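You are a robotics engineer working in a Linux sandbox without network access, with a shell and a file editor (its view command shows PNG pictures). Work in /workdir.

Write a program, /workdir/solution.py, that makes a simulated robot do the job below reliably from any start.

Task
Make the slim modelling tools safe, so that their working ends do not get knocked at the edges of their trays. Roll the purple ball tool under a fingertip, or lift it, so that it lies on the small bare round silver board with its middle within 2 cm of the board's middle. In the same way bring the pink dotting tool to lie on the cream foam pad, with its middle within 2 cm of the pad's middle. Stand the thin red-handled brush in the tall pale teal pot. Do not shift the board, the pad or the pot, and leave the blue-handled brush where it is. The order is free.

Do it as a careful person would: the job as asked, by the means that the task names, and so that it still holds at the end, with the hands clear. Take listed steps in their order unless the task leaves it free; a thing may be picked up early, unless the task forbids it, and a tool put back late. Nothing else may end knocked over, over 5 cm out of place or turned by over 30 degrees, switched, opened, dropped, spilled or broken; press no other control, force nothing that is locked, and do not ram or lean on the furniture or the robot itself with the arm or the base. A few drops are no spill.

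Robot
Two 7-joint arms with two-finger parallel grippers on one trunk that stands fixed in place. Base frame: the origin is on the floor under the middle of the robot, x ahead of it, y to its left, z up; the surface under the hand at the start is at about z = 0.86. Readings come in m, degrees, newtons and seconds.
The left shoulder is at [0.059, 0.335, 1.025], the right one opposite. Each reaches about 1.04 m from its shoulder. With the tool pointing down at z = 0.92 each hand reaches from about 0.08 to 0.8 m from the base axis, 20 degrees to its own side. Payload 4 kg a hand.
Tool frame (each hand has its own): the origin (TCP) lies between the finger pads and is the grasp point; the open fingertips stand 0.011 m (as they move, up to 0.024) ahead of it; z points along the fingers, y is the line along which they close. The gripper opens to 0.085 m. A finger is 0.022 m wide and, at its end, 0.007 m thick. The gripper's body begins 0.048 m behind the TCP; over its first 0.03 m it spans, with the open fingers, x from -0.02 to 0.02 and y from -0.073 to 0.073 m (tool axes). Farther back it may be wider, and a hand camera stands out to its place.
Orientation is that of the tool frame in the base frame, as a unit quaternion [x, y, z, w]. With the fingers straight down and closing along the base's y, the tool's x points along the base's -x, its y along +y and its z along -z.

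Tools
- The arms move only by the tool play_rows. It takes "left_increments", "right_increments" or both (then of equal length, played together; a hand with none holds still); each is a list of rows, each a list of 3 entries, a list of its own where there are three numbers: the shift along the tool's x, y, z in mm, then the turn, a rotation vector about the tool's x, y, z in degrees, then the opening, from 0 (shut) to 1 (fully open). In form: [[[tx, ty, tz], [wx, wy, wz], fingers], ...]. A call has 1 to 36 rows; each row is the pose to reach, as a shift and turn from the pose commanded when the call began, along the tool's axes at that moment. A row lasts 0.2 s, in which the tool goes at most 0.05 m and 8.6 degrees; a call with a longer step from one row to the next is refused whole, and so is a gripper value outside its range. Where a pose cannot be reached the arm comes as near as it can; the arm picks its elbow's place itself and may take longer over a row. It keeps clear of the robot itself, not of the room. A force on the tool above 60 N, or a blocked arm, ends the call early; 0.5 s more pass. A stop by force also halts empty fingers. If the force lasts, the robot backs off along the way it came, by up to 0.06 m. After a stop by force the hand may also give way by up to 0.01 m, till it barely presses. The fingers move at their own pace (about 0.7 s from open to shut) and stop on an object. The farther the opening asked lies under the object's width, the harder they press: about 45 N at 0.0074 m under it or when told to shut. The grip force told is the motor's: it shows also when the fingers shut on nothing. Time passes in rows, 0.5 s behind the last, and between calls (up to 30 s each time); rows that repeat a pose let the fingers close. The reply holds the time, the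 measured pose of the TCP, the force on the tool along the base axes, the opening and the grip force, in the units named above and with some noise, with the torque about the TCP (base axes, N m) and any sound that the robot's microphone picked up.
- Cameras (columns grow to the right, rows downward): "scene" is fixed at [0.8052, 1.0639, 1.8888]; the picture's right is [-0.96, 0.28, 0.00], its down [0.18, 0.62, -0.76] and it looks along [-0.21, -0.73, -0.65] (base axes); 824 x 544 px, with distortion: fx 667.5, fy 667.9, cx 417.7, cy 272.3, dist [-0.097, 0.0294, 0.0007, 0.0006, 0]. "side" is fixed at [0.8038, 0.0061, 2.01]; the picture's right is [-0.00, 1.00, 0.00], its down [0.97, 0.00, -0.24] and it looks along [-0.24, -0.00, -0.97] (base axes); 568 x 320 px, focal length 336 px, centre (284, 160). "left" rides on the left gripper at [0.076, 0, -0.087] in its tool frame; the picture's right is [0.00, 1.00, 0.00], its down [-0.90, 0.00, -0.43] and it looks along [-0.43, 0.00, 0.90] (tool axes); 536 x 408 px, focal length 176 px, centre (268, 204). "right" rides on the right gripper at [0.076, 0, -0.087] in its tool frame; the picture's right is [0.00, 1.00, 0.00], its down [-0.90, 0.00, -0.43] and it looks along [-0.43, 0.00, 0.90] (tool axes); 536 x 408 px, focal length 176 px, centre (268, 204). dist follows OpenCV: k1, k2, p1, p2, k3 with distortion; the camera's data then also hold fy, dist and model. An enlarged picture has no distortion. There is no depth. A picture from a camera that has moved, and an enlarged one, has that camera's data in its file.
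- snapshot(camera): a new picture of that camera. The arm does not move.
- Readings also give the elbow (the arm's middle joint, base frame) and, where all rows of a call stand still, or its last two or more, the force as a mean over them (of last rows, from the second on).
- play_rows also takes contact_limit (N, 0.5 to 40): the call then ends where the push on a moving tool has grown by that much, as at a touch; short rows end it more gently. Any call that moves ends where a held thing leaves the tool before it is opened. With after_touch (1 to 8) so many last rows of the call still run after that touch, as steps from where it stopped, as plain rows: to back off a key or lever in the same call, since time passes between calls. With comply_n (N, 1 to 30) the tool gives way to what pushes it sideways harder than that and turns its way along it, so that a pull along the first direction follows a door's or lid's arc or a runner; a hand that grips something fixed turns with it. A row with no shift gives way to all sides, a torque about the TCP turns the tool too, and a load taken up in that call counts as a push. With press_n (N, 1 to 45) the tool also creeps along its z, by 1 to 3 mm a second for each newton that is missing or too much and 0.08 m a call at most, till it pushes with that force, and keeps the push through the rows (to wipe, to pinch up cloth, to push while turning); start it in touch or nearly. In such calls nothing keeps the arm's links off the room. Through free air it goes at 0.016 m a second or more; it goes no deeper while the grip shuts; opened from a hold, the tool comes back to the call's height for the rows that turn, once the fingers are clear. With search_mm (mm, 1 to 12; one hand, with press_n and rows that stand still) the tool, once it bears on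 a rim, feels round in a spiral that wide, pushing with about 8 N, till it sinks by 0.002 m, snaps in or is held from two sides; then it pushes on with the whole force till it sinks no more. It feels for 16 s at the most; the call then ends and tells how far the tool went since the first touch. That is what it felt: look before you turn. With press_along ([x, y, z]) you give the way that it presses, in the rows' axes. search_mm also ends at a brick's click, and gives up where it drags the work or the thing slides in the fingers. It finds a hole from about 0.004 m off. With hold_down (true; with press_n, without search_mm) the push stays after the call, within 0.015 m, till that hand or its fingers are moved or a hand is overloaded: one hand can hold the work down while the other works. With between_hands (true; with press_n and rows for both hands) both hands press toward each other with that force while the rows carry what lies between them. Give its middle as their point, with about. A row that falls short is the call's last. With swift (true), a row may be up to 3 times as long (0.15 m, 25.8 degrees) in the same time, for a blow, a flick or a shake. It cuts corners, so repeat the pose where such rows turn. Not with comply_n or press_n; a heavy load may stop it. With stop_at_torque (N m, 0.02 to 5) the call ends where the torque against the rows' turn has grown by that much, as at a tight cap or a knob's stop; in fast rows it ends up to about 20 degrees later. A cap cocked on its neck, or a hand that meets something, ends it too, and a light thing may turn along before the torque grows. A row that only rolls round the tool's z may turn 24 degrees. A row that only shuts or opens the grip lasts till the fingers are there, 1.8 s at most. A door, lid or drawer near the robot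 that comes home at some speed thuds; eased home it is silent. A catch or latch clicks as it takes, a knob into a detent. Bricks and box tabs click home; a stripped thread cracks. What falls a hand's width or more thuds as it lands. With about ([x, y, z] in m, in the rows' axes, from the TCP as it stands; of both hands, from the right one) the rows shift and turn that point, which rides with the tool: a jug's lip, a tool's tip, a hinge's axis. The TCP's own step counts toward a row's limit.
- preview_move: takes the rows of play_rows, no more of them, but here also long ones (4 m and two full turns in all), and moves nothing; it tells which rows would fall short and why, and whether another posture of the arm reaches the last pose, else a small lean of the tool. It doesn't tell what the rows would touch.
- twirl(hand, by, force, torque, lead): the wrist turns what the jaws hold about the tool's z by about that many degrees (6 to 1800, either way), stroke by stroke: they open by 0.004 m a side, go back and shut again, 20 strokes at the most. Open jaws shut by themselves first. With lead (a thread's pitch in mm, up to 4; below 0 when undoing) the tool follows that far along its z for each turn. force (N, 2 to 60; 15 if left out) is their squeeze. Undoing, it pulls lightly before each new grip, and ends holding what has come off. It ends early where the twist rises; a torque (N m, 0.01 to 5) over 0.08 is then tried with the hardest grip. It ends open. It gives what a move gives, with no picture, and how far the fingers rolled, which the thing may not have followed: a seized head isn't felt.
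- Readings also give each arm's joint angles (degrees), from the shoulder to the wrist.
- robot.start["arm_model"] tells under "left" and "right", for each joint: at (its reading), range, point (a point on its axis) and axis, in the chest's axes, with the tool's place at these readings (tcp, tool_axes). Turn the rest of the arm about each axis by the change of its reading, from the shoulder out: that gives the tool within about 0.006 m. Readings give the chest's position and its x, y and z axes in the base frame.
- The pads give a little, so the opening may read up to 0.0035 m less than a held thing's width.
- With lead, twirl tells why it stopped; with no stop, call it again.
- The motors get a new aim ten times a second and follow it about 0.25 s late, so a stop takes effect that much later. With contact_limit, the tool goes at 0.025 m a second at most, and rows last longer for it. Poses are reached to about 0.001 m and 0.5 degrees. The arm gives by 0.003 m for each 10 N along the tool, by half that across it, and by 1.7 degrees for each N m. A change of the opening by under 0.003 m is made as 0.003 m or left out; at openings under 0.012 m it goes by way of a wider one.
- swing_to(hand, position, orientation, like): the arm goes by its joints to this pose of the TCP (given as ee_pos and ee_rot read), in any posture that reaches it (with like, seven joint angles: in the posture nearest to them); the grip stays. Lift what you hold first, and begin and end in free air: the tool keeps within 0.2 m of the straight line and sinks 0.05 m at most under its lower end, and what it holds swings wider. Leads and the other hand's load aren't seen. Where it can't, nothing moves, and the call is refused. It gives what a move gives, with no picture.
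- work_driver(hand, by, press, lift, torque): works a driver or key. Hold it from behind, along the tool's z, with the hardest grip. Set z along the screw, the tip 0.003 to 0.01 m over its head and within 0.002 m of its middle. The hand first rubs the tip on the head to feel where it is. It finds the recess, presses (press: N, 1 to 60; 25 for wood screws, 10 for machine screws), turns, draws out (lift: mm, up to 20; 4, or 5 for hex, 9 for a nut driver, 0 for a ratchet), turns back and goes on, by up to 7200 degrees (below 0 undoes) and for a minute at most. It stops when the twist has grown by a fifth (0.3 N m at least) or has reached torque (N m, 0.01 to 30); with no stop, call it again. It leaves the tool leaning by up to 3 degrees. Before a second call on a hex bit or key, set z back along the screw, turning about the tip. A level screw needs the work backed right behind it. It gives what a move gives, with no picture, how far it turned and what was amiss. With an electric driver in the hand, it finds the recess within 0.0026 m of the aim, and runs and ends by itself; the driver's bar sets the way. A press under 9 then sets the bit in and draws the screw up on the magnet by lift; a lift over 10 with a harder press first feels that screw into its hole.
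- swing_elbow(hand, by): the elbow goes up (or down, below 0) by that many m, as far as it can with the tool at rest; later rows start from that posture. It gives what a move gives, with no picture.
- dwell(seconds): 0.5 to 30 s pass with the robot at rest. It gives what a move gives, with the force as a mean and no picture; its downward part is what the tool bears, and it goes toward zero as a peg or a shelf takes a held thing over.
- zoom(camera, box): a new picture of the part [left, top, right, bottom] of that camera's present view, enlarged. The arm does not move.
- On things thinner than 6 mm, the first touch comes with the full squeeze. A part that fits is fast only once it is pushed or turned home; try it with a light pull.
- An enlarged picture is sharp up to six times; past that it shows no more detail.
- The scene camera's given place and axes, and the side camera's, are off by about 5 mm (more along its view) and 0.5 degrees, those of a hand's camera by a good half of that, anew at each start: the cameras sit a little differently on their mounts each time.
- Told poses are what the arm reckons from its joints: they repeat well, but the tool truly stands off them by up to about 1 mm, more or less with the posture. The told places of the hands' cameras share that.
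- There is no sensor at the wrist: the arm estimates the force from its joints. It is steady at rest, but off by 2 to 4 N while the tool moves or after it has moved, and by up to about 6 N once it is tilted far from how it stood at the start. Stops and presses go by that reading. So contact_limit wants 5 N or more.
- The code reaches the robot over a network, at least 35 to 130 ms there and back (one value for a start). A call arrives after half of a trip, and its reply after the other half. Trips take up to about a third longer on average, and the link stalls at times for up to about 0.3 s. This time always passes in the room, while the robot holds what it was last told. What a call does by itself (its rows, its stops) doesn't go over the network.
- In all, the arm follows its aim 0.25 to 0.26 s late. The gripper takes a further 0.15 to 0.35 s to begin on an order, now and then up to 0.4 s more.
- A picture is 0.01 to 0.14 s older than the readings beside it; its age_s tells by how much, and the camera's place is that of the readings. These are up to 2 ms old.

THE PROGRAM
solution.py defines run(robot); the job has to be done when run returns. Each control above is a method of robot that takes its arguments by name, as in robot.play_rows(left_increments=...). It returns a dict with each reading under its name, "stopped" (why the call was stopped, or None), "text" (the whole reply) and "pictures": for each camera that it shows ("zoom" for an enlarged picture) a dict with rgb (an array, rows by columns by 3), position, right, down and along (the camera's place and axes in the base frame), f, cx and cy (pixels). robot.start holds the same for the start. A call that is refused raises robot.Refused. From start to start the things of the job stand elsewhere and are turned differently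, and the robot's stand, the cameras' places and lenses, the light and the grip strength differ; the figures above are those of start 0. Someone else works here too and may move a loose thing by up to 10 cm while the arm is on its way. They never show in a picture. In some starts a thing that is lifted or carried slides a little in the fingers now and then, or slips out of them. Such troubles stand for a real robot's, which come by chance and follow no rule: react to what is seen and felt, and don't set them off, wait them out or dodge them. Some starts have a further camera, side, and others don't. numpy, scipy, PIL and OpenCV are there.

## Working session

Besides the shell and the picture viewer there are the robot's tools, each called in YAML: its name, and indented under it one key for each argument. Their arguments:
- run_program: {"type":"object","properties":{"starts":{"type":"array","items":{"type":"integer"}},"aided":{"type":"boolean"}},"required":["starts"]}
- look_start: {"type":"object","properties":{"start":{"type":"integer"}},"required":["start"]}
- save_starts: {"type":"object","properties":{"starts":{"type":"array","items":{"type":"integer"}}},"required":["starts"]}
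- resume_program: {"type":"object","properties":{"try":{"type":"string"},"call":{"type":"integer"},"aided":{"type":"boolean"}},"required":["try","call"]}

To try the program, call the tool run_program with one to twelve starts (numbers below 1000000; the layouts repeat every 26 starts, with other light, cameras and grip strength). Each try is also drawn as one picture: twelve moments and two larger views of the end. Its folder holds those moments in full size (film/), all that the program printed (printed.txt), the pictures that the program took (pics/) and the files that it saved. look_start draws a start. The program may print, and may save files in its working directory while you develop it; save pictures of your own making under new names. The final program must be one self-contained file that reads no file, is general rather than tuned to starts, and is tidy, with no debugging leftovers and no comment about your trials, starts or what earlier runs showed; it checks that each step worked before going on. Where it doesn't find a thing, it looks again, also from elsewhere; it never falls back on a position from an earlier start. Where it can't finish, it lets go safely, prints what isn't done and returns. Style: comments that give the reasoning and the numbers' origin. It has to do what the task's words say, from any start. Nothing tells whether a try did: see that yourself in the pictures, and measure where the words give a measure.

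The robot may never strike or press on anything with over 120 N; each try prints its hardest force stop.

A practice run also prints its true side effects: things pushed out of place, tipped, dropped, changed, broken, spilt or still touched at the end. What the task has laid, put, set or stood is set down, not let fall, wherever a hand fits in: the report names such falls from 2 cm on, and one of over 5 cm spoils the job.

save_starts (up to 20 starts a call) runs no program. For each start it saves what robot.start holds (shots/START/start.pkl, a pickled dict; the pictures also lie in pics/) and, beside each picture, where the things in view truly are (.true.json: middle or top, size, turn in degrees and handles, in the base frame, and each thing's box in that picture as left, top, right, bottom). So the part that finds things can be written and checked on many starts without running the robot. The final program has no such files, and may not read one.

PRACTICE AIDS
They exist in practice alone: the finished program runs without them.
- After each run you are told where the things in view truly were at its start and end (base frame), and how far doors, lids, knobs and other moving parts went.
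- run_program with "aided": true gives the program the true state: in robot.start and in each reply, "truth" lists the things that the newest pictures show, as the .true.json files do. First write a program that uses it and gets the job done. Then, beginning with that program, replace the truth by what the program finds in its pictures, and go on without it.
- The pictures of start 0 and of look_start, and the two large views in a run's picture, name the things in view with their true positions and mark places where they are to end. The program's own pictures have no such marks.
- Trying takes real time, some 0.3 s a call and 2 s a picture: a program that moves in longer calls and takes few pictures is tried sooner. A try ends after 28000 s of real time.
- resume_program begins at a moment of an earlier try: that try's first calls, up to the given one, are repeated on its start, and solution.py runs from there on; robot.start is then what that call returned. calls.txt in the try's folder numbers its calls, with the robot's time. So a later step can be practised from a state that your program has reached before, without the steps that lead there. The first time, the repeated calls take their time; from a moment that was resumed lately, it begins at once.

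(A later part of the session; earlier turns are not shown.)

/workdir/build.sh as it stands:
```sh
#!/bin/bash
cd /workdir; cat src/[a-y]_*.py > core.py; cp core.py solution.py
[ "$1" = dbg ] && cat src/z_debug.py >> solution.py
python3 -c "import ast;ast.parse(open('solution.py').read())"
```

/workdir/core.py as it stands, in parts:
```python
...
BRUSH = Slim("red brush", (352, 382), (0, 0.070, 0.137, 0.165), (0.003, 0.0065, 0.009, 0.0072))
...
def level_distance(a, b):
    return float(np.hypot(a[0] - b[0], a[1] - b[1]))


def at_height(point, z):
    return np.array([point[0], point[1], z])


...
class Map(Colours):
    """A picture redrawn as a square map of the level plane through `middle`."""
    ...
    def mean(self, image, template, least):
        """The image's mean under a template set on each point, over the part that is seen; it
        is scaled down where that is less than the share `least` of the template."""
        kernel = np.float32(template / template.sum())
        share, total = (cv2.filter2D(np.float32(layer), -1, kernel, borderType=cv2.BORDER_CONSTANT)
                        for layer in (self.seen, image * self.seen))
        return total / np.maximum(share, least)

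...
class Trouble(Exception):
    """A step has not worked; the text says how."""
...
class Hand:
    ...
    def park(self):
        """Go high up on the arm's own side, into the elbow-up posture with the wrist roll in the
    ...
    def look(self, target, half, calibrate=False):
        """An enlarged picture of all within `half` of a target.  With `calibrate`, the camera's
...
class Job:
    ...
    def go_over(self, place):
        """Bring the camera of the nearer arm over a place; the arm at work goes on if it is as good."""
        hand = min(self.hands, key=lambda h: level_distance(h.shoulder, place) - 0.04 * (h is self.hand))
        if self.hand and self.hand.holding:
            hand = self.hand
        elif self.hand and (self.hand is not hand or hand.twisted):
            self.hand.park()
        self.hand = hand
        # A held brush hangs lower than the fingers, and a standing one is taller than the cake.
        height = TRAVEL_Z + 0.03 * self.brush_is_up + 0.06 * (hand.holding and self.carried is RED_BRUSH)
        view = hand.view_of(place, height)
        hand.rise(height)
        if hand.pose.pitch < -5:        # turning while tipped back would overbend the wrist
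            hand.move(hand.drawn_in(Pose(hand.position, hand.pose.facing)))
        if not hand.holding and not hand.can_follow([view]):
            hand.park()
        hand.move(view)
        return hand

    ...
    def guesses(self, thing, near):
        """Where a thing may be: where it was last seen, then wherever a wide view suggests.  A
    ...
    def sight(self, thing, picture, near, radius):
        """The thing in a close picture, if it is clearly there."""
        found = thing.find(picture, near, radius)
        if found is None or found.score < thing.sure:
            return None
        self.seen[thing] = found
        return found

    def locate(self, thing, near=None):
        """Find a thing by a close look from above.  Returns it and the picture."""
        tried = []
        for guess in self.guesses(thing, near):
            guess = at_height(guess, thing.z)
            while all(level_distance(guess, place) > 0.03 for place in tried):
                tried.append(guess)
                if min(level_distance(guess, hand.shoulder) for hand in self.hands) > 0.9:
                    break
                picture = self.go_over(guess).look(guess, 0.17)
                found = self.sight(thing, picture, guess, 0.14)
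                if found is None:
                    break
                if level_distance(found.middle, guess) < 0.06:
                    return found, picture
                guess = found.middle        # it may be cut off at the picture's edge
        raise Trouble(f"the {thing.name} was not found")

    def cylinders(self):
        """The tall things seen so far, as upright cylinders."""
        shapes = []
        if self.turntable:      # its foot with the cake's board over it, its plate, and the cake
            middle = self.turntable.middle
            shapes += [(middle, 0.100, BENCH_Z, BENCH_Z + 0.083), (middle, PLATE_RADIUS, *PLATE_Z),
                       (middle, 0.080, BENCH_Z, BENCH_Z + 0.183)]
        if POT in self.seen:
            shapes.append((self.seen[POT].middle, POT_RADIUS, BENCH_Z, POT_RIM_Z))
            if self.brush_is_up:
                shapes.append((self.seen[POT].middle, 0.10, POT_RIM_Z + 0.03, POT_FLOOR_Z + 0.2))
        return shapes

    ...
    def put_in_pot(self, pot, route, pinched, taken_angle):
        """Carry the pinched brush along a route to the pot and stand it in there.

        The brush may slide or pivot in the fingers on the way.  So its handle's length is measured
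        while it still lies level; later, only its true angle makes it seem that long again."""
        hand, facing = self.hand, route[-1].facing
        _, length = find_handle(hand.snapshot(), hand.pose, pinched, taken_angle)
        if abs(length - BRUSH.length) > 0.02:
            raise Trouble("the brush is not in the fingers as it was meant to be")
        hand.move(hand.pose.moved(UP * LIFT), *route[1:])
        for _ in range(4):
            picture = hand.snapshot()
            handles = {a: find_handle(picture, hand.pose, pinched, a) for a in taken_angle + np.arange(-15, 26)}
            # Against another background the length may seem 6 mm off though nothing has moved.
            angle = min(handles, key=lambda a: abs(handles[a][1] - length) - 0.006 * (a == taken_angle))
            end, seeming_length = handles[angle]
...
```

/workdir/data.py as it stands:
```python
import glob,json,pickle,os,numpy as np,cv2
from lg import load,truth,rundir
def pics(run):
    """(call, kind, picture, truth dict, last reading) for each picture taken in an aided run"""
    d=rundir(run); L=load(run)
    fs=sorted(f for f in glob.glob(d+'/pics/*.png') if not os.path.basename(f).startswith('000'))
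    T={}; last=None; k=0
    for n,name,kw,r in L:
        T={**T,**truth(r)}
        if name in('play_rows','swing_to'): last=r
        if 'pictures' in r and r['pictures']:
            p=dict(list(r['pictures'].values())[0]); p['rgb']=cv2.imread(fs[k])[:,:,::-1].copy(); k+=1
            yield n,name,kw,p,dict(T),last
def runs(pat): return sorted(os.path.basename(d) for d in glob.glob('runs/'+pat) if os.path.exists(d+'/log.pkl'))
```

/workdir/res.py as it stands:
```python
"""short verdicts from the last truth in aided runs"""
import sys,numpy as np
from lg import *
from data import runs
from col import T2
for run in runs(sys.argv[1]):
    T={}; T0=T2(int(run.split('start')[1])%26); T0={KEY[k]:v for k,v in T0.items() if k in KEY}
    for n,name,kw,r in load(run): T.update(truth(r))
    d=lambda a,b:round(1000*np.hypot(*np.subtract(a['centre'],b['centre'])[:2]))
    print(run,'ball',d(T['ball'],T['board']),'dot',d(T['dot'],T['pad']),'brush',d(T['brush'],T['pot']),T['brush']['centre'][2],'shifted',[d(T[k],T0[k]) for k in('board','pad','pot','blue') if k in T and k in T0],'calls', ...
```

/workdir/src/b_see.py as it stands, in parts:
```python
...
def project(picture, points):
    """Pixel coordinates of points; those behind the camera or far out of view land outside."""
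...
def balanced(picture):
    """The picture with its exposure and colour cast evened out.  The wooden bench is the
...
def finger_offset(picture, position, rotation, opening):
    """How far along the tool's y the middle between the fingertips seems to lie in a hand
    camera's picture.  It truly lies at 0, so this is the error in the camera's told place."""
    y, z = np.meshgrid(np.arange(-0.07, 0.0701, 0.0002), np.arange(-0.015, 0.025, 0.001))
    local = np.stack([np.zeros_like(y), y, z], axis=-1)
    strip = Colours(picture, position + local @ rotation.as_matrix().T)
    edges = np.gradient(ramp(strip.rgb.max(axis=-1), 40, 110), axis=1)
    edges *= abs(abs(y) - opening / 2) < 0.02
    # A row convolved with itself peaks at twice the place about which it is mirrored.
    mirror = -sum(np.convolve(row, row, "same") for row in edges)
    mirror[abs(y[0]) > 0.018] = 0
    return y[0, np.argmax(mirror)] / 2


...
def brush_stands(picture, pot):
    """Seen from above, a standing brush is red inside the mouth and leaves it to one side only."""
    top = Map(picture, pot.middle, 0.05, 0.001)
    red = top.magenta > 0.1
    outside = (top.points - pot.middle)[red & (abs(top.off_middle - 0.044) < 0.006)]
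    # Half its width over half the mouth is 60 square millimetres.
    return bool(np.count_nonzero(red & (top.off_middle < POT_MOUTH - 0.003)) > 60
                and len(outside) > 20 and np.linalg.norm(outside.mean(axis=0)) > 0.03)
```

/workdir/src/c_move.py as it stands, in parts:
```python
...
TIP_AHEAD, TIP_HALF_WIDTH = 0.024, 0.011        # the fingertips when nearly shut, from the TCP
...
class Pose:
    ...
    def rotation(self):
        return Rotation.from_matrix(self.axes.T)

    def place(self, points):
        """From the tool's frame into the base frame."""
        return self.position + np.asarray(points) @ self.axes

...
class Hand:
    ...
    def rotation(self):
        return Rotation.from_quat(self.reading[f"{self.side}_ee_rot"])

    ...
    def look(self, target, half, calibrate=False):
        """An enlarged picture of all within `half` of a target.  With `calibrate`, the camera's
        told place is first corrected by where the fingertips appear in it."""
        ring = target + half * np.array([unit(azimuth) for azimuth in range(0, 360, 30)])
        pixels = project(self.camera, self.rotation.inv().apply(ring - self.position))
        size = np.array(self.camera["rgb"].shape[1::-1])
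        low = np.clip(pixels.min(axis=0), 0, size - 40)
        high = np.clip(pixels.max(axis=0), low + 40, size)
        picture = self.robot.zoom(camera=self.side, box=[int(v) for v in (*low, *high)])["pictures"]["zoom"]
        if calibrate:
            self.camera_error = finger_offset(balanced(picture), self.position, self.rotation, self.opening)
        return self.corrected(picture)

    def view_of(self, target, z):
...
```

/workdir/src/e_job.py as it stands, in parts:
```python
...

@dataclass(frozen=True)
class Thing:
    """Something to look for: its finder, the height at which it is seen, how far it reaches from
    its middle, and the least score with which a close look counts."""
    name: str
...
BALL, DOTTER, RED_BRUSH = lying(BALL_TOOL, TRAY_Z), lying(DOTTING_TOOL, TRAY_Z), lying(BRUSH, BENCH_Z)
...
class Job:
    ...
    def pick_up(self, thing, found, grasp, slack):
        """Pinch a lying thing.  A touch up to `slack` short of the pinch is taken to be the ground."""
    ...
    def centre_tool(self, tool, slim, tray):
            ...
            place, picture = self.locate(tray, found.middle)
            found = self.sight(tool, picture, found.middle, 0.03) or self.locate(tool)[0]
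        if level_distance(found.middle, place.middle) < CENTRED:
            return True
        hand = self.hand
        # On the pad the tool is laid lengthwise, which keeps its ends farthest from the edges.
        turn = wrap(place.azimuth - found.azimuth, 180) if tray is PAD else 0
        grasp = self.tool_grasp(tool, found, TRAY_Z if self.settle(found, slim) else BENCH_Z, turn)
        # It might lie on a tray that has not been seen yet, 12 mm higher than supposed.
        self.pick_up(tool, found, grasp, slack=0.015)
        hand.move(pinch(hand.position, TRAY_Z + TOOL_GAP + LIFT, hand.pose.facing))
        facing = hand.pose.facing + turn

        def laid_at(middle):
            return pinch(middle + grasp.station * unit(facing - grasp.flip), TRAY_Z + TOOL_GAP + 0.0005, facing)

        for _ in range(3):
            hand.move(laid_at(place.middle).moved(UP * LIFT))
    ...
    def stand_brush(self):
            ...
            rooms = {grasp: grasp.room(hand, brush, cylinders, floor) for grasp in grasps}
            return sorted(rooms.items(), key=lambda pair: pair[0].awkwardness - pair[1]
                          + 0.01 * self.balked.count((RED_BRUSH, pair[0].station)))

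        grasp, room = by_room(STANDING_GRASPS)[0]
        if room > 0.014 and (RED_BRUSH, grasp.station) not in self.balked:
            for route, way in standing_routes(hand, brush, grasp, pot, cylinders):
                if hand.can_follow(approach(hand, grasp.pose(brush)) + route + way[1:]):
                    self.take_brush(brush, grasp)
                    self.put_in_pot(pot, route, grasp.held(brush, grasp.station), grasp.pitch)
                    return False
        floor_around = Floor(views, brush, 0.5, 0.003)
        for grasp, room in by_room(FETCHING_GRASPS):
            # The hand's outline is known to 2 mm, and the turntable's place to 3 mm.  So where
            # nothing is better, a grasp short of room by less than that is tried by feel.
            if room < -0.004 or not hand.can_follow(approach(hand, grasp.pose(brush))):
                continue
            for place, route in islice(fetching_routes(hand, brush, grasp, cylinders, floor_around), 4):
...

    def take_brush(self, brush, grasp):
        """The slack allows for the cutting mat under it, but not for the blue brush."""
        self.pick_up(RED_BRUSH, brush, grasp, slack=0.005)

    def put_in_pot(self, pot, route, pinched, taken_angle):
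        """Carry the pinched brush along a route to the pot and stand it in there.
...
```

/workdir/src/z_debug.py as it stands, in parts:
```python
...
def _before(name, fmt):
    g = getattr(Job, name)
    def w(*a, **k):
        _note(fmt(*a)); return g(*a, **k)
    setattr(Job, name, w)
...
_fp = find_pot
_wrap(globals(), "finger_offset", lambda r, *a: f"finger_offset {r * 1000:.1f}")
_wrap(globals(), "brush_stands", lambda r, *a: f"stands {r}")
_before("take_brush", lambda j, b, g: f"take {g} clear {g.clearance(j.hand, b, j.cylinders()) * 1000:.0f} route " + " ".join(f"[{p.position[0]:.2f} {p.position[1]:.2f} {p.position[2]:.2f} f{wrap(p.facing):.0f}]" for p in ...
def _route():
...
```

```bash
cd /workdir && python3 - <<'E'
def rep(p, a, b):
    s=open(p).read(); assert s.count(a)==1,(p,a,s.count(a)); open(p,'w').write(s.replace(a,b))
p='src/b_see.py'
rep(p,'''    camera's picture.  It truly lies at 0, so this is the error in the camera's told place."""''',
'''    camera's picture.  It truly lies at 0, so this is the error in the camera's told place.
    None if the fingertips do not stand out."""''')
rep(p,'''    return y[0, np.argmax(mirror)] / 2
''','''    return y[0, np.argmax(mirror)] / 2 if mirror.max() > 8 else None      # clear edges give 14 or more
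''')
p='src/c_move.py'
rep(p,'''        pixels = project(self.camera, self.rotation.inv().apply(ring - self.position))
''','''        wanted = self.rotation.inv().apply(ring - self.position)
        if calibrate:
            wanted = np.vstack([wanted, [(0, y, z) for y in (-0.04, 0.04) for z in (-0.02, TIP_AHEAD)]])
        pixels = project(self.camera, wanted)
''')
rep(p,'''            self.camera_error = finger_offset(balanced(picture), self.position, self.rotation, self.opening)
''','''            error = finger_offset(balanced(picture), self.position, self.rotation, self.opening)
            self.camera_error = self.camera_error if error is None else error
''')
rep('src/z_debug.py','''f"finger_offset {r * 1000:.1f}"''','''f"finger_offset {r and round(r * 1000, 1)}"''')
E
./build.sh dbg; python3 -c "import solution"; python3 res.py '016*'; python3 ev.py '016*' | cut -c1-220
```

```text
016_start42 ball 3 dot 1 brush 32 0.962 shifted [0, 0, 0] calls 123
016_start43 ball 3 dot 2 brush 32 0.963 shifted [0, 0, 0, 0] calls 119
016_start47 ball 1 dot 3 brush 32 0.963 shifted [0, 0, 0] calls 121
016_start49 ball 5 dot 4 brush 32 0.963 shifted [0, 0, 0, 0] calls 138
016_start53 ball 4 dot 2 brush 32 0.963 shifted [0, 0, 0] calls 121
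016_start56 ball 4 dot 3 brush 32 0.962 shifted [0, 0, 0, 0] calls 126
016_start59 ball 2 dot 2 brush 33 0.962 shifted [0, 0, 0, 0] calls 120
016_start63 ball 2 dot 2 brush 32 0.962 shifted [0, 0, 0, 0] calls 123
016_start67 ball 4 dot 2 brush 32 0.962 shifted [0, 0, 0, 0] calls 119
016_start74 ball 2 dot 2 brush 168 0.867 shifted [0, 0, 0, 0] calls 437
016_start42 
016_start43 95:STOP stopped in row 27 (right hand): the force on the tool change
016_start47 65:brush slid [4 0 1] w0.0092->0.0092 z[0.915, 0.928]; 89:brush slid [-3  0  2] w0.0092->0.0092 z[1.068, 1.102]
016_start49 63:brush slid [0 0 3] w0.0088->0.0088 z[0.882, 0.912]; 64:brush SLIP at z0.92 t123.3; 113:brush slid [-2  0 -1] w0.0092->0.0092 z[0.965, 1.174]
016_start53 97:STOP stopped in row 24 (right hand): the force on the tool change
016_start56 
016_start59 96:STOP stopped in row 28 (right hand): the force on the tool change
016_start63 90:brush slid [-3  0  5] w0.0092->0.0092 z[0.869, 0.918]
016_start67 66:brush slid [ 0 -3  1] w0.0047->0.0047 z[0.919, 0.929]
016_start74 110:brush SLIP at z0.94 t176.0
```

run_program:
  starts: [74,48,22,79]
  aided: true

```text
start 74: the program ran to its end; ended at 224 s after 121 calls; force stops 0; side effects: none; picture: runs/017_start74/film.png
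truly, at the start (base frame, m): ball tool middle [0.415, 0.319, 0.877], turned 175.0 degrees; small cake board middle [0.417, 0.359, 0.866], turned 175.0 degrees; dotting tool middle [0.347, 0.052, 0.877], turned -90.0 degrees; cream drying pad top [0.4, 0.08, 0.872], turned -90.0 degrees; dusting brush middle [0.621, -0.243, 0.865], turned 176.0 degrees; brush pot top [0.368, -0.152, 0.868], turned -85.0 degrees; brush pot middle [0.368, -0.152, 0.908], turned -85.0 degrees; sugar bird middle [0.657, 0.343, 0.877], turned -82.0 degrees; drying pad middle [0.635, 0.395, 0.869], turned -94.0 degrees; sugar disc middle [0.66, 0.397, 0.876], turned -90.0 degrees; drying pad middle [0.4, 0.08, 0.866], turned -90.0 degrees; sugar heart middle [0.662, 0.45, 0.876], turned -102.0 degrees; gum paste sheet middle [0.59, 0.61, 0.872]; sugar roof panel middle [0.67, 0.08, 0.865], turned -90.0 degrees; glue brush middle [0.635, -0.185, 0.865], turned -2.0 degrees; sugar birdhouse middle [0.78, 0.2, 0.908], turned -88.0 degrees
truly, at the end (base frame, m): ball tool middle [0.419, 0.358, 0.877], turned 175.0 degrees; small cake board middle [0.417, 0.359, 0.866], turned 175.0 degrees; dotting tool middle [0.4, 0.077, 0.877], turned -90.0 degrees; cream drying pad top [0.4, 0.08, 0.872], turned -90.0 degrees; dusting brush middle [0.393, -0.172, 0.962], turned -37.0 degrees; brush pot top [0.368, -0.152, 0.868], turned -85.0 degrees; display cake middle [0.655, -0.385, 0.992], turned -90.0 degrees; display board middle [0.655, -0.385, 0.937], turned -90.0 degrees; turntable plate middle [0.655, -0.385, 0.925], turned to -0.0 degrees (shut 0.0, open 360.0); sponge middle [0.56, -0.59, 0.876]; drying pad middle [0.635, 0.395, 0.869], turned -94.0 degrees; sugar heart middle [0.662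, 0.45, 0.876], turned -102.0 degrees; cake turntable middle [0.655, -0.385, 0.888], turned -90.0 degrees; gum paste sheet middle [0.59, 0.61, 0.872]; sugar disc middle [0.66, 0.397, 0.876], turned -90.0 degrees; sugar bird middle [0.657, 0.343, 0.877], turned -82.0 degrees
truly, parts that move: turntable plate turns from 0 (shut) to 360 (open) degrees: -0 at the start, -0 to -0 on the way, -0 at the end; plunger button slides from 0 (shut) to 5 (open) mm: -0 at the start, -0 to -0 on the way, -0 at the end

start 48: the program ran to its end; ended at 229 s after 121 calls; force stops 0; side effects: none; picture: runs/017_start48/film.png
truly, at the start (base frame, m): ball tool middle [0.415, 0.319, 0.877], turned 175.0 degrees; small cake board middle [0.417, 0.359, 0.866], turned 175.0 degrees; dotting tool middle [0.347, 0.052, 0.877], turned -90.0 degrees; cream drying pad top [0.4, 0.08, 0.872], turned -90.0 degrees; dusting brush middle [0.621, -0.243, 0.865], turned 176.0 degrees; brush pot top [0.368, -0.152, 0.868], turned -85.0 degrees; brush pot middle [0.368, -0.152, 0.908], turned -85.0 degrees; drying pad middle [0.4, 0.08, 0.866], turned -90.0 degrees; glue brush middle [0.635, -0.185, 0.865], turned -2.0 degrees; sugar roof panel middle [0.66, -0.01, 0.865], turned -90.0 degrees; display cake middle [0.655, -0.385, 0.992], turned -90.0 degrees; display board middle [0.655, -0.385, 0.937], turned -90.0 degrees; turntable plate middle [0.655, -0.385, 0.925], turned to -0.0 degrees (shut 0.0, open 360.0); sugar roof panel middle [0.67, 0.08, 0.865], turned -90.0 degrees; sugar bird middle [0.657, 0.343, 0.877], turned -82.0 degrees; drying pad middle [0.635, 0.395, 0.869], turned -94.0 degrees
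truly, at the end (base frame, m): ball tool middle [0.418, 0.358, 0.877], turned 175.0 degrees; small cake board middle [0.417, 0.359, 0.866], turned 175.0 degrees; dotting tool middle [0.398, 0.081, 0.877], turned -91.0 degrees; cream drying pad top [0.4, 0.08, 0.872], turned -90.0 degrees; dusting brush middle [0.394, -0.171, 0.962], turned -35.0 degrees; brush pot top [0.368, -0.152, 0.868], turned -85.0 degrees; display cake middle [0.655, -0.385, 0.992], turned -90.0 degrees; display board middle [0.655, -0.385, 0.937], turned -90.0 degrees; turntable plate middle [0.655, -0.385, 0.925], turned to -0.0 degrees (shut 0.0, open 360.0); sponge middle [0.56, -0.59, 0.876]; drying pad middle [0.635, 0.395, 0.869], turned -94.0 degrees; sugar heart middle [0.662, 0.45, 0.876], turned -102.0 degrees; cake turntable middle [0.655, -0.385, 0.888], turned -90.0 degrees; gum paste sheet middle [0.59, 0.61, 0.872]; sugar disc middle [0.66, 0.397, 0.876], turned -90.0 degrees; sugar bird middle [0.657, 0.343, 0.877], turned -82.0 degrees
truly, parts that move: turntable plate turns from 0 (shut) to 360 (open) degrees: -0 at the start, -0 to -0 on the way, -0 at the end; plunger button slides from 0 (shut) to 5 (open) mm: -0 at the start, -0 to -0 on the way, -0 at the end

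start 22: the program ran to its end; ended at 235 s after 119 calls; force stops 0; side effects: none; picture: runs/017_start22/film.png
truly, at the start (base frame, m): ball tool middle [0.415, 0.319, 0.877], turned 175.0 degrees; small cake board middle [0.417, 0.359, 0.866], turned 175.0 degrees; dotting tool middle [0.347, 0.052, 0.877], turned -90.0 degrees; cream drying pad top [0.4, 0.08, 0.872], turned -90.0 degrees; dusting brush middle [0.621, -0.243, 0.865], turned 176.0 degrees; brush pot top [0.368, -0.152, 0.868], turned -85.0 degrees; brush pot middle [0.368, -0.152, 0.908], turned -85.0 degrees; sugar bird middle [0.657, 0.343, 0.877], turned -82.0 degrees; drying pad middle [0.635, 0.395, 0.869], turned -94.0 degrees; sugar disc middle [0.66, 0.397, 0.876], turned -90.0 degrees; drying pad middle [0.4, 0.08, 0.866], turned -90.0 degrees; sugar heart middle [0.662, 0.45, 0.876], turned -102.0 degrees; sugar roof panel middle [0.67, 0.08, 0.865], turned -90.0 degrees; sugar birdhouse middle [0.78, 0.2, 0.908], turned -88.0 degrees; glue brush middle [0.635, -0.185, 0.865], turned -2.0 degrees; gum paste sheet middle [0.59, 0.61, 0.872]
truly, at the end (base frame, m): ball tool middle [0.417, 0.358, 0.877], turned 175.0 degrees; small cake board middle [0.417, 0.359, 0.866], turned 175.0 degrees; dotting tool middle [0.401, 0.081, 0.877], turned -90.0 degrees; cream drying pad top [0.4, 0.08, 0.872], turned -90.0 degrees; dusting brush middle [0.365, -0.12, 0.962], turned 97.0 degrees; brush pot top [0.368, -0.152, 0.868], turned -85.0 degrees; display cake middle [0.655, -0.385, 0.992], turned -90.0 degrees; display board middle [0.655, -0.385, 0.937], turned -90.0 degrees; turntable plate middle [0.655, -0.385, 0.925], turned to -0.0 degrees (shut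 0.0, open 360.0); sponge middle [0.56, -0.59, 0.876]; drying pad middle [0.635, 0.395, 0.869], turned -94.0 degrees; sugar heart middle [0.662, 0.45, 0.876], turned -102.0 degrees; cake turntable middle [0.655, -0.385, 0.888], turned -90.0 degrees; gum paste sheet middle [0.59, 0.61, 0.872]; sugar disc middle [0.66, 0.397, 0.876], turned -90.0 degrees; sugar bird middle [0.657, 0.343, 0.877], turned -82.0 degrees
truly, parts that move: turntable plate turns from 0 (shut) to 360 (open) degrees: -0 at the start, -0 to -0 on the way, -0 at the end

start 79: the program ran to its end; ended at 256 s after 142 calls; force stops 0; side effects: none; picture: runs/017_start79/film.png
truly, at the start (base frame, m): ball tool middle [0.476, 0.209, 0.877], turned -64.0 degrees; small cake board middle [0.44, 0.191, 0.866], turned -64.0 degrees; dotting tool middle [0.403, -0.045, 0.877], turned -90.0 degrees; cream drying pad top [0.45, -0.07, 0.872], turned -90.0 degrees; dusting brush middle [0.696, -0.365, 0.865], turned -180.0 degrees; brush pot top [0.489, -0.441, 0.868], turned -39.0 degrees; drying pad middle [0.45, -0.07, 0.866], turned -90.0 degrees; sugar blossom middle [0.645, 0.185, 0.877], turned -90.0 degrees; sugar blossom middle [0.648, 0.218, 0.877], turned -67.0 degrees; sugar blossom middle [0.646, 0.251, 0.877], turned -44.0 degrees; brush pot middle [0.489, -0.441, 0.908], turned -39.0 degrees; sugar bird middle [0.707, 0.193, 0.877], turned -82.0 degrees; drying pad middle [0.685, 0.245, 0.869], turned -94.0 degrees; sugar disc middle [0.71, 0.247, 0.876], turned -90.0 degrees; sugar roof panel middle [0.72, -0.07, 0.865], turned -90.0 degrees
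truly, at the end (base frame, m): ball tool middle [0.438, 0.196, 0.877], turned -64.0 degrees; small cake board middle [0.44, 0.191, 0.866], turned -64.0 degrees; dotting tool middle [0.45, -0.071, 0.877], turned -90.0 degrees; cream drying pad top [0.45, -0.07, 0.872], turned -90.0 degrees; dusting brush middle [0.488, -0.473, 0.962], turned -91.0 degrees; brush pot top [0.489, -0.441, 0.868], turned -39.0 degrees; brush pot middle [0.489, -0.441, 0.908], turned -39.0 degrees; display cake middle [0.705, -0.535, 0.992], turned -90.0 degrees; gum paste sheet middle [0.64, 0.46, 0.872]; display board middle [0.705, -0.535, 0.937], turned -90.0 degrees; turntable plate middle [0.705, -0.535, 0.925], turned to -0.0 degrees (shut 0.0, open 360.0); rolling board middle [0.645, 0.515, 0.865], turned -89.0 degrees; gum paste ball middle [0.65, 0.58, 0.884]; cake turntable middle [0.705, -0.535, 0.888], turned -90.0 degrees; dried paste offcut middle [0.591, 0.674, 0.862], turned -55.0 degrees; sugar blossom middle [0.646, 0.251, 0.877], turned -44.0 degrees
truly, parts that move: turntable plate turns from 0 (shut) to 360 (open) degrees: -0 at the start, -0 to -0 on the way, -0 at the end
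trying again, as it slipped out of the fingers
```

```bash
cd /workdir && python3 - <<'E'
import re,glob,numpy as np,collections
D=collections.defaultdict(list); H=[]; N=collections.Counter(); TT=[]
for f in sorted(glob.glob('runs/01[0-9]*/notes.txt')):
    if '016_start74' in f or '013' in f: continue
    last={}; prev=''
    for l in open(f):
        m=re.match(r'\s*(\d+) sight (.*) \((.*) az(-?\d+) s(.*)\)',l)
        if m:
            p=np.array(eval(m[3])); az=float(m[4])
            if 'finger_offset' in prev and m[2] in last:
                q,a=last[m[2]]; u=np.array([np.cos(np.radians(a)),np.sin(np.radians(a)),0])
                D[m[2]].append((abs((p-q)@u)*1000,abs(np.cross(p-q,u)[2])*1000,abs((az-a+90)%180-90),float(m[5]),f.split('/')[1]))
            last[m[2]]=(p,az)
        m=re.match(r'\s*(\d+) sight (.*) None',l)
        if m and not f.startswith(('runs/014','runs/015')): N[m[2],f.split('/')[1],m[1]]+=1
        m=re.search(r'angle (\S+) len (\S+) (\S+)',l)
        if m: H.append([float(x) for x in m.groups()])
        m=re.search(r'turntable .* s(.*)\)',l)
        if m: TT.append(float(m[1]))
        if 'turntable None' in l: print(f,l)
        prev=l
for k,v in D.items():
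    A=np.array([x[:4] for x in v]); print(k,len(v),np.percentile(A[:,:3],[50,95,100],axis=0).round(1).T.tolist(),A[:,3].min(),max(v)[-1])
H=np.array(H); print('len',np.percentile(H[:,1],[0,5,50,95,100]),'diff',np.percentile(H[:,2]-H[:,1],[0,5,50,95,100]).round(4),collections.Counter(H[:,0]))
print(list(N)); print('tt',np.percentile(TT,[0,5,50]))
E
```

```text
ball tool 82 [[1.6, 4.9, 10.3], [2.0, 3.9, 7.5], [0.0, 1.0, 1.0]] 0.95 012_start30
dotting tool 60 [[1.5, 5.2, 10.5], [1.2, 5.0, 9.2], [0.0, 1.0, 2.0]] 0.94 015_start42
red brush 108 [[1.4, 4.1, 6.0], [1.0, 3.3, 4.9], [0.0, 1.0, 1.0]] 0.92 010_start14
len [0.1525  0.156   0.16425 0.1735  0.1745 ] diff [-0.0045 -0.001   0.0003  0.0029  0.0045] Counter({np.float64(25.0): 29, np.float64(23.0): 6, np.float64(24.0): 3, np.float64(31.0): 2, np.float64(22.0): 1, np.float64(26.0): 1, np.float64(16.0): 1, np.float64(12.0): 1, np.float64(37.0): 1, np.float64(36.0): 1})
[('pad', '010_start22', '33'), ('pad', '010_start24', '38'), ('dotting tool', '016_start42', '27'), ('dotting tool', '016_start56', '28')]
tt [0.7  0.73 0.85]
```

```bash
cd /workdir && python3 - <<'E'
def rep(p, a, b):
    s=open(p).read(); assert s.count(a)==1,(p,a,s.count(a)); open(p,'w').write(s.replace(a,b))
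p='src/e_job.py'
s=open(p).read()
a=s.index('    def locate(self'); b=s.index('    def cylinders(self')
s=s[:a]+'''    def locate(self, thing, near=None):
        """Find a thing by a close look from above.  Returns it and the picture."""
        tried = []
        for guess in self.guesses(thing, near):
            guess = at_height(guess, thing.z)
            if (any(level_distance(guess, place) < 0.03 for place in tried)
                    or all(level_distance(guess, hand.shoulder) > 0.9 for hand in self.hands)):
                continue
            tried.append(guess)
            for aside in (0, 0.08, -0.08):      # from straight above, the turntable's plate may hide it
                for _ in range(2):
                    picture = self.go_over(guess + [0, aside, 0]).look(guess, 0.17)
                    found = self.sight(thing, picture, guess, 0.14)
                    if found is None:
                        break
                    if level_distance(found.middle, guess) < 0.06:
                        return found, picture
                    guess = found.middle        # it may be cut off at the picture's edge
        raise Trouble(f"the {thing.name} was not found")

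'''+s[b:]
open(p,'w').write(s)
rep(p,'''        hand.park()
        raise Trouble("the hand has no room''','''        self.turntable = None       # measure it afresh, and begin again from the arm's easiest posture
        hand.park()
        raise Trouble("the hand has no room''')
rep(p,"if abs(length - BRUSH.length) > 0.02:","if abs(length - BRUSH.length) > 0.03:     # the camera's own errors make up to half of that")
E
./build.sh dbg; python3 - <<'E'
import core as c,numpy as np,re,cv2
from data import *
R=[]
for run in runs('01[0-9]*'):
    calls={}; prev=''
    for l in open('runs/'+run+'/notes.txt'):
        m=re.match(r'\s*(\d+) stands (.*)',l)
        if m: calls[int(m[1])]=(m[2],np.array(eval(re.search(r'\((.*) az',prev)[1])))
        if 'sight pot (' in l: prev=l
    for n,name,kw,p,T,last in pics(run):
        if n not in calls: continue
        pot=calls[n][1]; top=c.Map(c.balanced(p),pot,.05,.001); red=top.magenta>.1
        out=(top.points-pot)[red&(abs(top.off_middle-.044)<.006)]
        R.append((calls[n][0],np.count_nonzero(red&(top.off_middle<.03)),len(out),np.linalg.norm(out.mean(0)) if len(out) else 0,run,n))
for k in('True','False'):
    A=np.array([r[1:4] for r in R if r[0]==k]); print(k,len(A),np.percentile(A,[0,5,50,95,100],axis=0).round(3).T.tolist())
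print(sorted([r for r in R if r[0]=='True'],key=lambda r:r[1])[:3],sorted([r for r in R if r[0]=='True'],key=lambda r:r[3])[:3])
E
```

```text
True 102 [[75.0, 115.0, 152.0, 198.9, 208.0], [98.0, 101.0, 108.0, 118.95, 124.0], [0.044, 0.044, 0.044, 0.044, 0.044]]
False 140 [[0.0, 0.0, 0.0, 0.0, 0.0], [0.0, 0.0, 0.0, 0.0, 0.0], [0.0, 0.0, 0.0, 0.0, 0.0]]
[('True', np.int64(75), 98, np.float64(0.04397567220565475), '010_start24', 113), ('True', np.int64(83), 101, np.float64(0.04389863648527313), '010_start24', 103), ('True', np.int64(108), 102, np.float64(0.044040564468721), '010_start25', 67)] [('True', np.int64(183), 114, np.float64(0.043591800552487174), '010_start19', 99), ('True', np.int64(185), 109, np.float64(0.04359427797659131), '014_start58', 195), ('True', np.int64(195), 114, np.float64(0.04365868785168366), '010_start19', 89)]
```

```bash
cd /workdir && python3 - <<'E'
def rep(p, a, b):
    s=open(p).read(); assert s.count(a)==1,(p,a,s.count(a)); open(p,'w').write(s.replace(a,b))
p='src/b_see.py'
rep(p,"    # Half its width over half the mouth is 60 square millimetres.\n","    # The cells are square millimetres: ask for 5 mm of its length inside, and 3 mm outside.\n")
rep(p,"POT_MOUTH - 0.003)) > 60","POT_MOUTH - 0.003)) > 35")
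p='src/e_job.py'
rep(p,'''                    self.take_brush(brush, grasp)
                    self.put_in_pot''','''                    self.pick_up(RED_BRUSH, brush, grasp, BRUSH_SLACK)
                    self.put_in_pot''')
rep(p,'''                    self.take_brush(brush, grasp)
''','''                    self.pick_up(RED_BRUSH, brush, grasp, BRUSH_SLACK)
''')
rep(p,'''    def take_brush(self, brush, grasp):
        """The slack allows for the cutting mat under it, but not for the blue brush."""
        self.pick_up(RED_BRUSH, brush, grasp, slack=0.005)

''','')
rep(p,'''        # It might lie on a tray that has not been seen yet, 12 mm higher than supposed.
        self.pick_up(tool, found, grasp, slack=0.015)''','''        self.pick_up(tool, found, grasp, TOOL_SLACK)''')
rep(p,'''

@dataclass(frozen=True)
class Thing:''','''# How much higher than supposed the ground under a thing may be.  A tool may lie on a tray that
# has not been seen yet, and the brush on the cutting mat; a touch on the blue brush comes higher.
TOOL_SLACK, BRUSH_SLACK = 0.015, 0.005


@dataclass(frozen=True)
class Thing:''')
rep('src/z_debug.py','''_before("take_brush", lambda j, b, g: f"take {g} clear''','''_before("pick_up", lambda j, t, b, g, s: "" if t is not RED_BRUSH else f"take {g} clear''')
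E
./build.sh; awk 'length>110{print FILENAME":"FNR": "length}' solution.py; python3 -m pyflakes solution.py 2>&1 | head; sed -n '/^# The job/,$p' solution.py
```

```text
solution.py:676: 116
solution.py:697: 121
solution.py:698: 112
solution.py:802: 113
solution.py:893: 114
solution.py:1061: 111
solution.py:1080: 112
solution.py:1161: 112
python3.13: No module named pyflakes
# The job
# ---------------------------------------------------------------------------------------------

CENTRED = 0.011         # the task allows 2 cm, and a look may be off by 5 mm
ATTEMPTS = 12           # the brush may need two tries even if all goes well, and may slip in each
# How much higher than supposed the ground under a thing may be.  A tool may lie on a tray that
# has not been seen yet, and the brush on the cutting mat; a touch on the blue brush comes higher.
TOOL_SLACK, BRUSH_SLACK = 0.015, 0.005


@dataclass(frozen=True)
class Thing:
    """Something to look for: its finder, the height at which it is seen, how far it reaches from
    its middle, and the least score with which a close look counts."""
    name: str
    find: object
    z: float
    radius: float
    sure: float


def lying(slim, ground):
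    return Thing(slim.name, lambda picture, near, radius: find_slim(picture, slim, near, radius),
                 ground + slim.radius, slim.length / 2, 0.8)


BALL, DOTTER, RED_BRUSH = lying(BALL_TOOL, TRAY_Z), lying(DOTTING_TOOL, TRAY_Z), lying(BRUSH, BENCH_Z)
BOARD = Thing("board", find_board, TRAY_Z, BOARD_RADIUS, 0.6)
PAD = Thing("pad", find_pad, TRAY_Z, np.hypot(*PAD_SIZE) / 2, 0.6)
POT = Thing("pot", find_pot, POT_RIM_Z, POT_RADIUS, 0.33)
WORKSPACE, WORKSPACE_RADIUS = np.array([0.55, -0.05, BENCH_Z]), 0.65     # all that the arms reach


class Job:
    """The steps of the job.  Each returns True if it finds its thing in place, and else has a try."""

    def __init__(self, robot):
        self.robot = robot
        self.hands = [Hand(robot, "left"), Hand(robot, "right")]
        self.hand = None            # the one at work; the other is parked
        self.seen = {}              # where each thing was last seen
        self.turntable = None
        self.brush_is_up = False
        self.carried = None
        self.balked = []            # the thing and the station of each pinch that has failed
        self.first_views = [balanced(robot.start["pictures"][camera])
                            for camera in ("side", "left", "right", "scene") if camera in robot.start["pictures"]]

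    # Finding things

    def go_over(self, place):
        """Bring the camera of the nearer arm over a place; the arm at work goes on if it is as good."""
        hand = min(self.hands, key=lambda h: level_distance(h.shoulder, place) - 0.04 * (h is self.hand))
        if self.hand and self.hand.holding:
            hand = self.hand
        elif self.hand and (self.hand is not hand or hand.twisted):
            self.hand.park()
        self.hand = hand
        # A held brush hangs lower than the fingers, and a standing one is taller than the cake.
        height = TRAVEL_Z + 0.03 * self.brush_is_up + 0.06 * (hand.holding and self.carried is RED_BRUSH)
        view = hand.view_of(place, height)
        hand.rise(height)
        if hand.pose.pitch < -5:        # turning while tipped back would overbend the wrist
            hand.move(hand.drawn_in(Pose(hand.position, hand.pose.facing)))
        if not hand.holding and not hand.can_follow([view]):
            hand.park()
        hand.move(view)
        return hand

    def wide_views(self):
        """The first pictures, then new ones from the fixed cameras and from along the bench."""
        yield from self.first_views
        if self.hand and not self.hand.holding:
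            self.hand.park()
        for camera in ("side", "scene"):
            if camera in self.robot.start["pictures"]:
                yield balanced(self.robot.snapshot(camera=camera)["pictures"][camera])
        for x, y in ((0.45, -0.2), (0.72, -0.2), (0.5, -0.55), (0.72, 0.2), (0.45, 0.2)):
            yield self.go_over(np.array([x, y, BENCH_Z])).snapshot()

    def guesses(self, thing, near):
        """Where a thing may be: where it was last seen, then wherever a wide view suggests.  A
        tray is sought near its tool only, as other pale things stand about."""
        if thing in self.seen:
            yield self.seen[thing].middle
        middle, radius = (WORKSPACE, WORKSPACE_RADIUS) if near is None else (near, 0.22)
        for picture in self.wide_views():
            found = thing.find(picture, at_height(middle, thing.z), radius)
            if found:
                yield found.middle

    def sight(self, thing, picture, near, radius):
        """The thing in a close picture, if it is clearly there."""
        found = thing.find(picture, near, radius)
        if found is None or found.score < thing.sure:
            return None
        self.seen[thing] = found
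        return found

    def locate(self, thing, near=None):
        """Find a thing by a close look from above.  Returns it and the picture."""
        tried = []
        for guess in self.guesses(thing, near):
            guess = at_height(guess, thing.z)
            if (any(level_distance(guess, place) < 0.03 for place in tried)
                    or all(level_distance(guess, hand.shoulder) > 0.9 for hand in self.hands)):
                continue
            tried.append(guess)
            for aside in (0, 0.08, -0.08):      # from straight above, the turntable's plate may hide it
                for _ in range(2):
                    picture = self.go_over(guess + [0, aside, 0]).look(guess, 0.17)
                    found = self.sight(thing, picture, guess, 0.14)
                    if found is None:
                        break
                    if level_distance(found.middle, guess) < 0.06:
                        return found, picture
                    guess = found.middle        # it may be cut off at the picture's edge
        raise Trouble(f"the {thing.name} was not found")

    def cylinders(self):
        """The tall things seen so far, as upright cylinders."""
        shapes = []
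        if self.turntable:      # its foot with the cake's board over it, its plate, and the cake
            middle = self.turntable.middle
            shapes += [(middle, 0.100, BENCH_Z, BENCH_Z + 0.083), (middle, PLATE_RADIUS, *PLATE_Z),
                       (middle, 0.080, BENCH_Z, BENCH_Z + 0.183)]
        if POT in self.seen:
            shapes.append((self.seen[POT].middle, POT_RADIUS, BENCH_Z, POT_RIM_Z))
            if self.brush_is_up:
                shapes.append((self.seen[POT].middle, 0.10, POT_RIM_Z + 0.03, POT_FLOOR_Z + 0.2))
        return shapes

    def off_trays(self, points):
        """How far each point lies outside the trays seen so far; below 0 it is over one."""
        off = np.full(len(points), np.inf)
        if BOARD in self.seen:
            off = np.minimum(off, np.hypot(*(points - self.seen[BOARD].middle)[:, :2].T) - BOARD_RADIUS)
        if PAD in self.seen:
            pad = self.seen[PAD]
            offsets = (points - pad.middle) @ np.array([unit(pad.azimuth), unit(pad.azimuth + 90)]).T
            off = np.minimum(off, (abs(offsets) - np.array(PAD_SIZE) / 2).max(axis=1))
        return off

    def settle(self, found, slim):
        """Set a lying thing's height: on a tray, on the bench, or leaning from one to the other.
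        Returns whether its middle is over a tray."""
        stations = np.linspace(-0.5, 0.5, 41) * slim.length
        over_tray = self.off_trays(found.middle + stations[:, None] * unit(found.azimuth)) < 0
        share = 1 / (1 + abs(stations[over_tray]).min() / stations[-1]) if over_tray.any() else 0
        found.middle = at_height(found.middle, BENCH_Z + share * (TRAY_Z - BENCH_Z) + slim.radius)
        return share > 0.9

    # Taking and laying down

    def pick_up(self, thing, found, grasp, slack):
        """Pinch a lying thing.  A touch up to `slack` short of the pinch is taken to be the ground."""
        hand = self.hand
        hand.set_fingers(grasp.opening)
        hand.move(*approach(hand, grasp.pose(found))[:2])
        picture = hand.look(found.middle, thing.radius + 0.04, calibrate=True)
        again = self.sight(thing, picture, found.middle, 0.04)
        turned = again and wrap(again.azimuth - found.azimuth, 180)
        if again is None or level_distance(again.middle, found.middle) > 0.015 or abs(turned) > 8:
            raise Trouble(f"the {thing.name} is no longer where it was")
        pose = grasp.pose(Found(again.middle, found.azimuth + turned, again.score))
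        hand.move(pose.backed(HOVER))
        if hand.feel(pose) <= slack:
            hand.set_fingers(0)
        if not hand.holding:
            self.balked.append((thing, grasp.station))
            raise Trouble(f"the fingers did not get hold of the {thing.name}")
        self.carried = thing

    def let_go(self, opening):
        """Open the fingers a little and draw them back."""
        if self.carried:
            self.seen[self.carried] = Found(self.hand.position, 0, 0)
        self.carried = None
        self.hand.set_fingers(opening)
        self.hand.move(self.hand.pose.backed(HOVER))

    def recover(self):
        """After trouble: take what is held back by the way it came and lay it down there, or,
        if that way is barred, lower it where it is."""
        hand = self.hand
        if hand and hand.holding:
            taken_at, *way = hand.trail or [hand.pose]
            with suppress(Trouble, self.robot.Refused):
                hand.move(*reversed(way))
            with suppress(Trouble, self.robot.Refused):
                if hand.holding:
                    hand.feel(hand.pose.moved(UP * (taken_at.position[2] - hand.position[2])))
                    self.let_go(0.018)
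        if self.carried:        # it lies about where it slipped
            self.seen[self.carried], self.carried = Found(hand.position, 0, 0), None

    # The two modelling tools

    def tool_grasp(self, tool, found, ground, turn):
        """The best pinch for a tool that is afterwards to be turned by that much."""
        hand = self.hand

        def merit(grasp):
            route, points = approach(hand, grasp.pose(found)), gripper_points(grasp.opening)
            room = route_clearance(hand, route, points, self.cylinders())
            if ground < TRAY_Z:     # the lowest 12 mm of the fingers need 5 mm of room from the trays
                tips = route[-1].place(points[points[:, 2] > TIP_AHEAD - 0.012])
                room = min(room, AMPLE - 0.005 + self.off_trays(tips).min())
            # A step down the list costs 1 mm of room; the wrist's roll decides between equals.
            rank = TOOL_PINCHES.index((grasp.station, grasp.opening))
            rank += 1.5 * self.balked.count((tool, grasp.station))
            rank += abs(wrap(route[-1].facing + turn / 2 - hand.heading(route[-1]))) / 360
            return room - 0.001 * rank

        return max((ToolGrasp(*where, flip, ground) for where in TOOL_PINCHES for flip in (0, 180)), key=merit)

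    def centre_tool(self, tool, slim, tray):
        found, picture = self.locate(tool)
        place = self.sight(tray, picture, found.middle, 0.08)
        if place is None:
            place, picture = self.locate(tray, found.middle)
            found = self.sight(tool, picture, found.middle, 0.03) or self.locate(tool)[0]
        if level_distance(found.middle, place.middle) < CENTRED:
            return True
        hand = self.hand
        # On the pad the tool is laid lengthwise, which keeps its ends farthest from the edges.
        turn = wrap(place.azimuth - found.azimuth, 180) if tray is PAD else 0
        grasp = self.tool_grasp(tool, found, TRAY_Z if self.settle(found, slim) else BENCH_Z, turn)
        self.pick_up(tool, found, grasp, TOOL_SLACK)
        hand.move(pinch(hand.position, TRAY_Z + TOOL_GAP + LIFT, hand.pose.facing))
        facing = hand.pose.facing + turn

        def laid_at(middle):
            return pinch(middle + grasp.station * unit(facing - grasp.flip), TRAY_Z + TOOL_GAP + 0.0005, facing)

        for _ in range(3):
            hand.move(laid_at(place.middle).moved(UP * LIFT))
            again = self.sight(tray, hand.look(place.middle, 0.15), place.middle, 0.05)
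            if again and level_distance(again.middle, place.middle) < 0.012:
                break
            place = again or self.locate(tray, place.middle)[0]
        else:
            raise Trouble(f"the {tray.name} cannot be made out under the hand")
        hand.feel(laid_at((again.middle + place.middle) / 2))
        self.let_go(0.020)
        return False

    # The brush

    def stand_brush(self):
        pot, picture = self.locate(POT)
        self.brush_is_up = brush_stands(picture, pot)
        if self.brush_is_up:
            return True
        views = [self.hand.snapshot()]
        brush, picture = self.locate(RED_BRUSH)
        self.settle(brush, BRUSH)
        views.append(self.hand.snapshot())
        self.find_turntable(brush, [picture, *views])
        hand, cylinders, floor = self.hand, self.cylinders(), Floor([picture], brush, 0.17, 0.001)

        def by_room(grasps):
            rooms = {grasp: grasp.room(hand, brush, cylinders, floor) for grasp in grasps}
            return sorted(rooms.items(), key=lambda pair: pair[0].awkwardness - pair[1]
                          + 0.01 * self.balked.count((RED_BRUSH, pair[0].station)))

        grasp, room = by_room(STANDING_GRASPS)[0]
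        if room > 0.014 and (RED_BRUSH, grasp.station) not in self.balked:
            for route, way in standing_routes(hand, brush, grasp, pot, cylinders):
                if hand.can_follow(approach(hand, grasp.pose(brush)) + route + way[1:]):
                    self.pick_up(RED_BRUSH, brush, grasp, BRUSH_SLACK)
                    self.put_in_pot(pot, route, grasp.held(brush, grasp.station), grasp.pitch)
                    return False
        floor_around = Floor(views, brush, 0.5, 0.003)
        for grasp, room in by_room(FETCHING_GRASPS):
            # The hand's outline is known to 2 mm, and the turntable's place to 3 mm.  So where
            # nothing is better, a grasp short of room by less than that is tried by feel.
            if room < -0.004 or not hand.can_follow(approach(hand, grasp.pose(brush))):
                continue
            for place, route in islice(fetching_routes(hand, brush, grasp, cylinders, floor_around), 4):
                if hand.can_follow(approach(hand, grasp.pose(brush)) + route + [grasp.pose(place)]):
                    self.pick_up(RED_BRUSH, brush, grasp, BRUSH_SLACK)
                    hand.move(hand.pose.moved(UP * LIFT), *route[1:])
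                    hand.feel(grasp.pose(place))
                    self.let_go(grasp.opening)
                    self.seen[RED_BRUSH], self.balked = place, []
                    return False
        self.turntable = None       # measure it afresh, and begin again from the arm's easiest posture
        hand.park()
        raise Trouble("the hand has no room to take the red brush")

    def find_turntable(self, brush, views):
        """It matters only where it is near the brush or the pot; the best view of it counts."""
        if self.turntable is None:
            between = (brush.middle + self.seen[POT].middle) / 2
            sightings = [find_turntable(view, between, 0.45) for view in views + self.first_views]
            self.turntable = max(filter(None, sightings), key=lambda found: found.score, default=None)
        if self.turntable:
            closer = find_turntable(views[0], self.turntable.middle, 0.04)
            if closer and closer.score > 0.7:
                self.turntable = closer

    def put_in_pot(self, pot, route, pinched, taken_angle):
        """Carry the pinched brush along a route to the pot and stand it in there.

        The brush may slide or pivot in the fingers on the way.  So its handle's length is measured
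        while it still lies level; later, only its true angle makes it seem that long again."""
        hand, facing = self.hand, route[-1].facing
        _, length = find_handle(hand.snapshot(), hand.pose, pinched, taken_angle)
        if abs(length - BRUSH.length) > 0.03:     # the camera's own errors make up to half of that
            raise Trouble("the brush is not in the fingers as it was meant to be")
        hand.move(hand.pose.moved(UP * LIFT), *route[1:])
        for _ in range(4):
            picture = hand.snapshot()
            handles = {a: find_handle(picture, hand.pose, pinched, a) for a in taken_angle + np.arange(-15, 26)}
            # Against another background the length may seem 6 mm off though nothing has moved.
            angle = min(handles, key=lambda a: abs(handles[a][1] - length) - 0.006 * (a == taken_angle))
            end, seeming_length = handles[angle]
            # Held nearer than 11 cm to its end, it would take the fingers into the pot.
            if abs(seeming_length - length) > 0.007 or np.linalg.norm(end - pinched) < 0.11:
                raise Trouble("the brush has shifted too far in the fingers")
            again = self.sight(POT, hand.look(pot.middle, 0.10), pot.middle, 0.06)
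            steady = again and level_distance(again.middle, pot.middle) < 0.02
            pot = again or self.locate(POT)[0]
            before, over, inside, down = into_pot(pot, end, angle, facing)
            if steady and abs(before.pitch - hand.pose.pitch) < 5:
                break
            hand.move(hand.drawn_in(before))
        else:
            raise Trouble("the pot cannot be made out under the hand")
        hand.move(over)
        # Near the end of the way down, a touch is the pot's floor.
        if hand.feel(inside) > 0 or hand.feel(down) > 0.03:
            raise Trouble("the brush met something on its way into the pot")
        if not find_pot(hand.look(pot.middle, 0.07), pot.middle, 0.02):
            raise Trouble("the pot is not round the brush")
        self.brush_is_up = True
        self.let_go(0.030)

    # Seeing it through

    def see_through(self, step):
        """Repeat a step till a look finds it done.  Returns the number of tries, or None."""
        for tries in range(ATTEMPTS):
            try:
                if step():
                    return tries
            except (Trouble, self.robot.Refused) as trouble:
                print(f"trying again, as {trouble}")
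                self.recover()
        return None


def run(robot):
    job = Job(robot)
    for hand in job.hands:
        hand.park()
    steps = {"centring the ball tool on its board": lambda: job.centre_tool(BALL, BALL_TOOL, BOARD),
             "centring the dotting tool on its pad": lambda: job.centre_tool(DOTTER, DOTTING_TOOL, PAD),
             "standing the red brush in its pot": job.stand_brush}
    # Someone may move a thing after its step, so go round till a whole round needs no try.
    for _ in range(3):
        tries = {name: job.see_through(step) for name, step in steps.items()}
        if not any(tries.values()):
            break
    if job.hand:
        job.hand.park()
    for name, count in tries.items():
        if count is None:
            print(f"NOT DONE: {name}")
```

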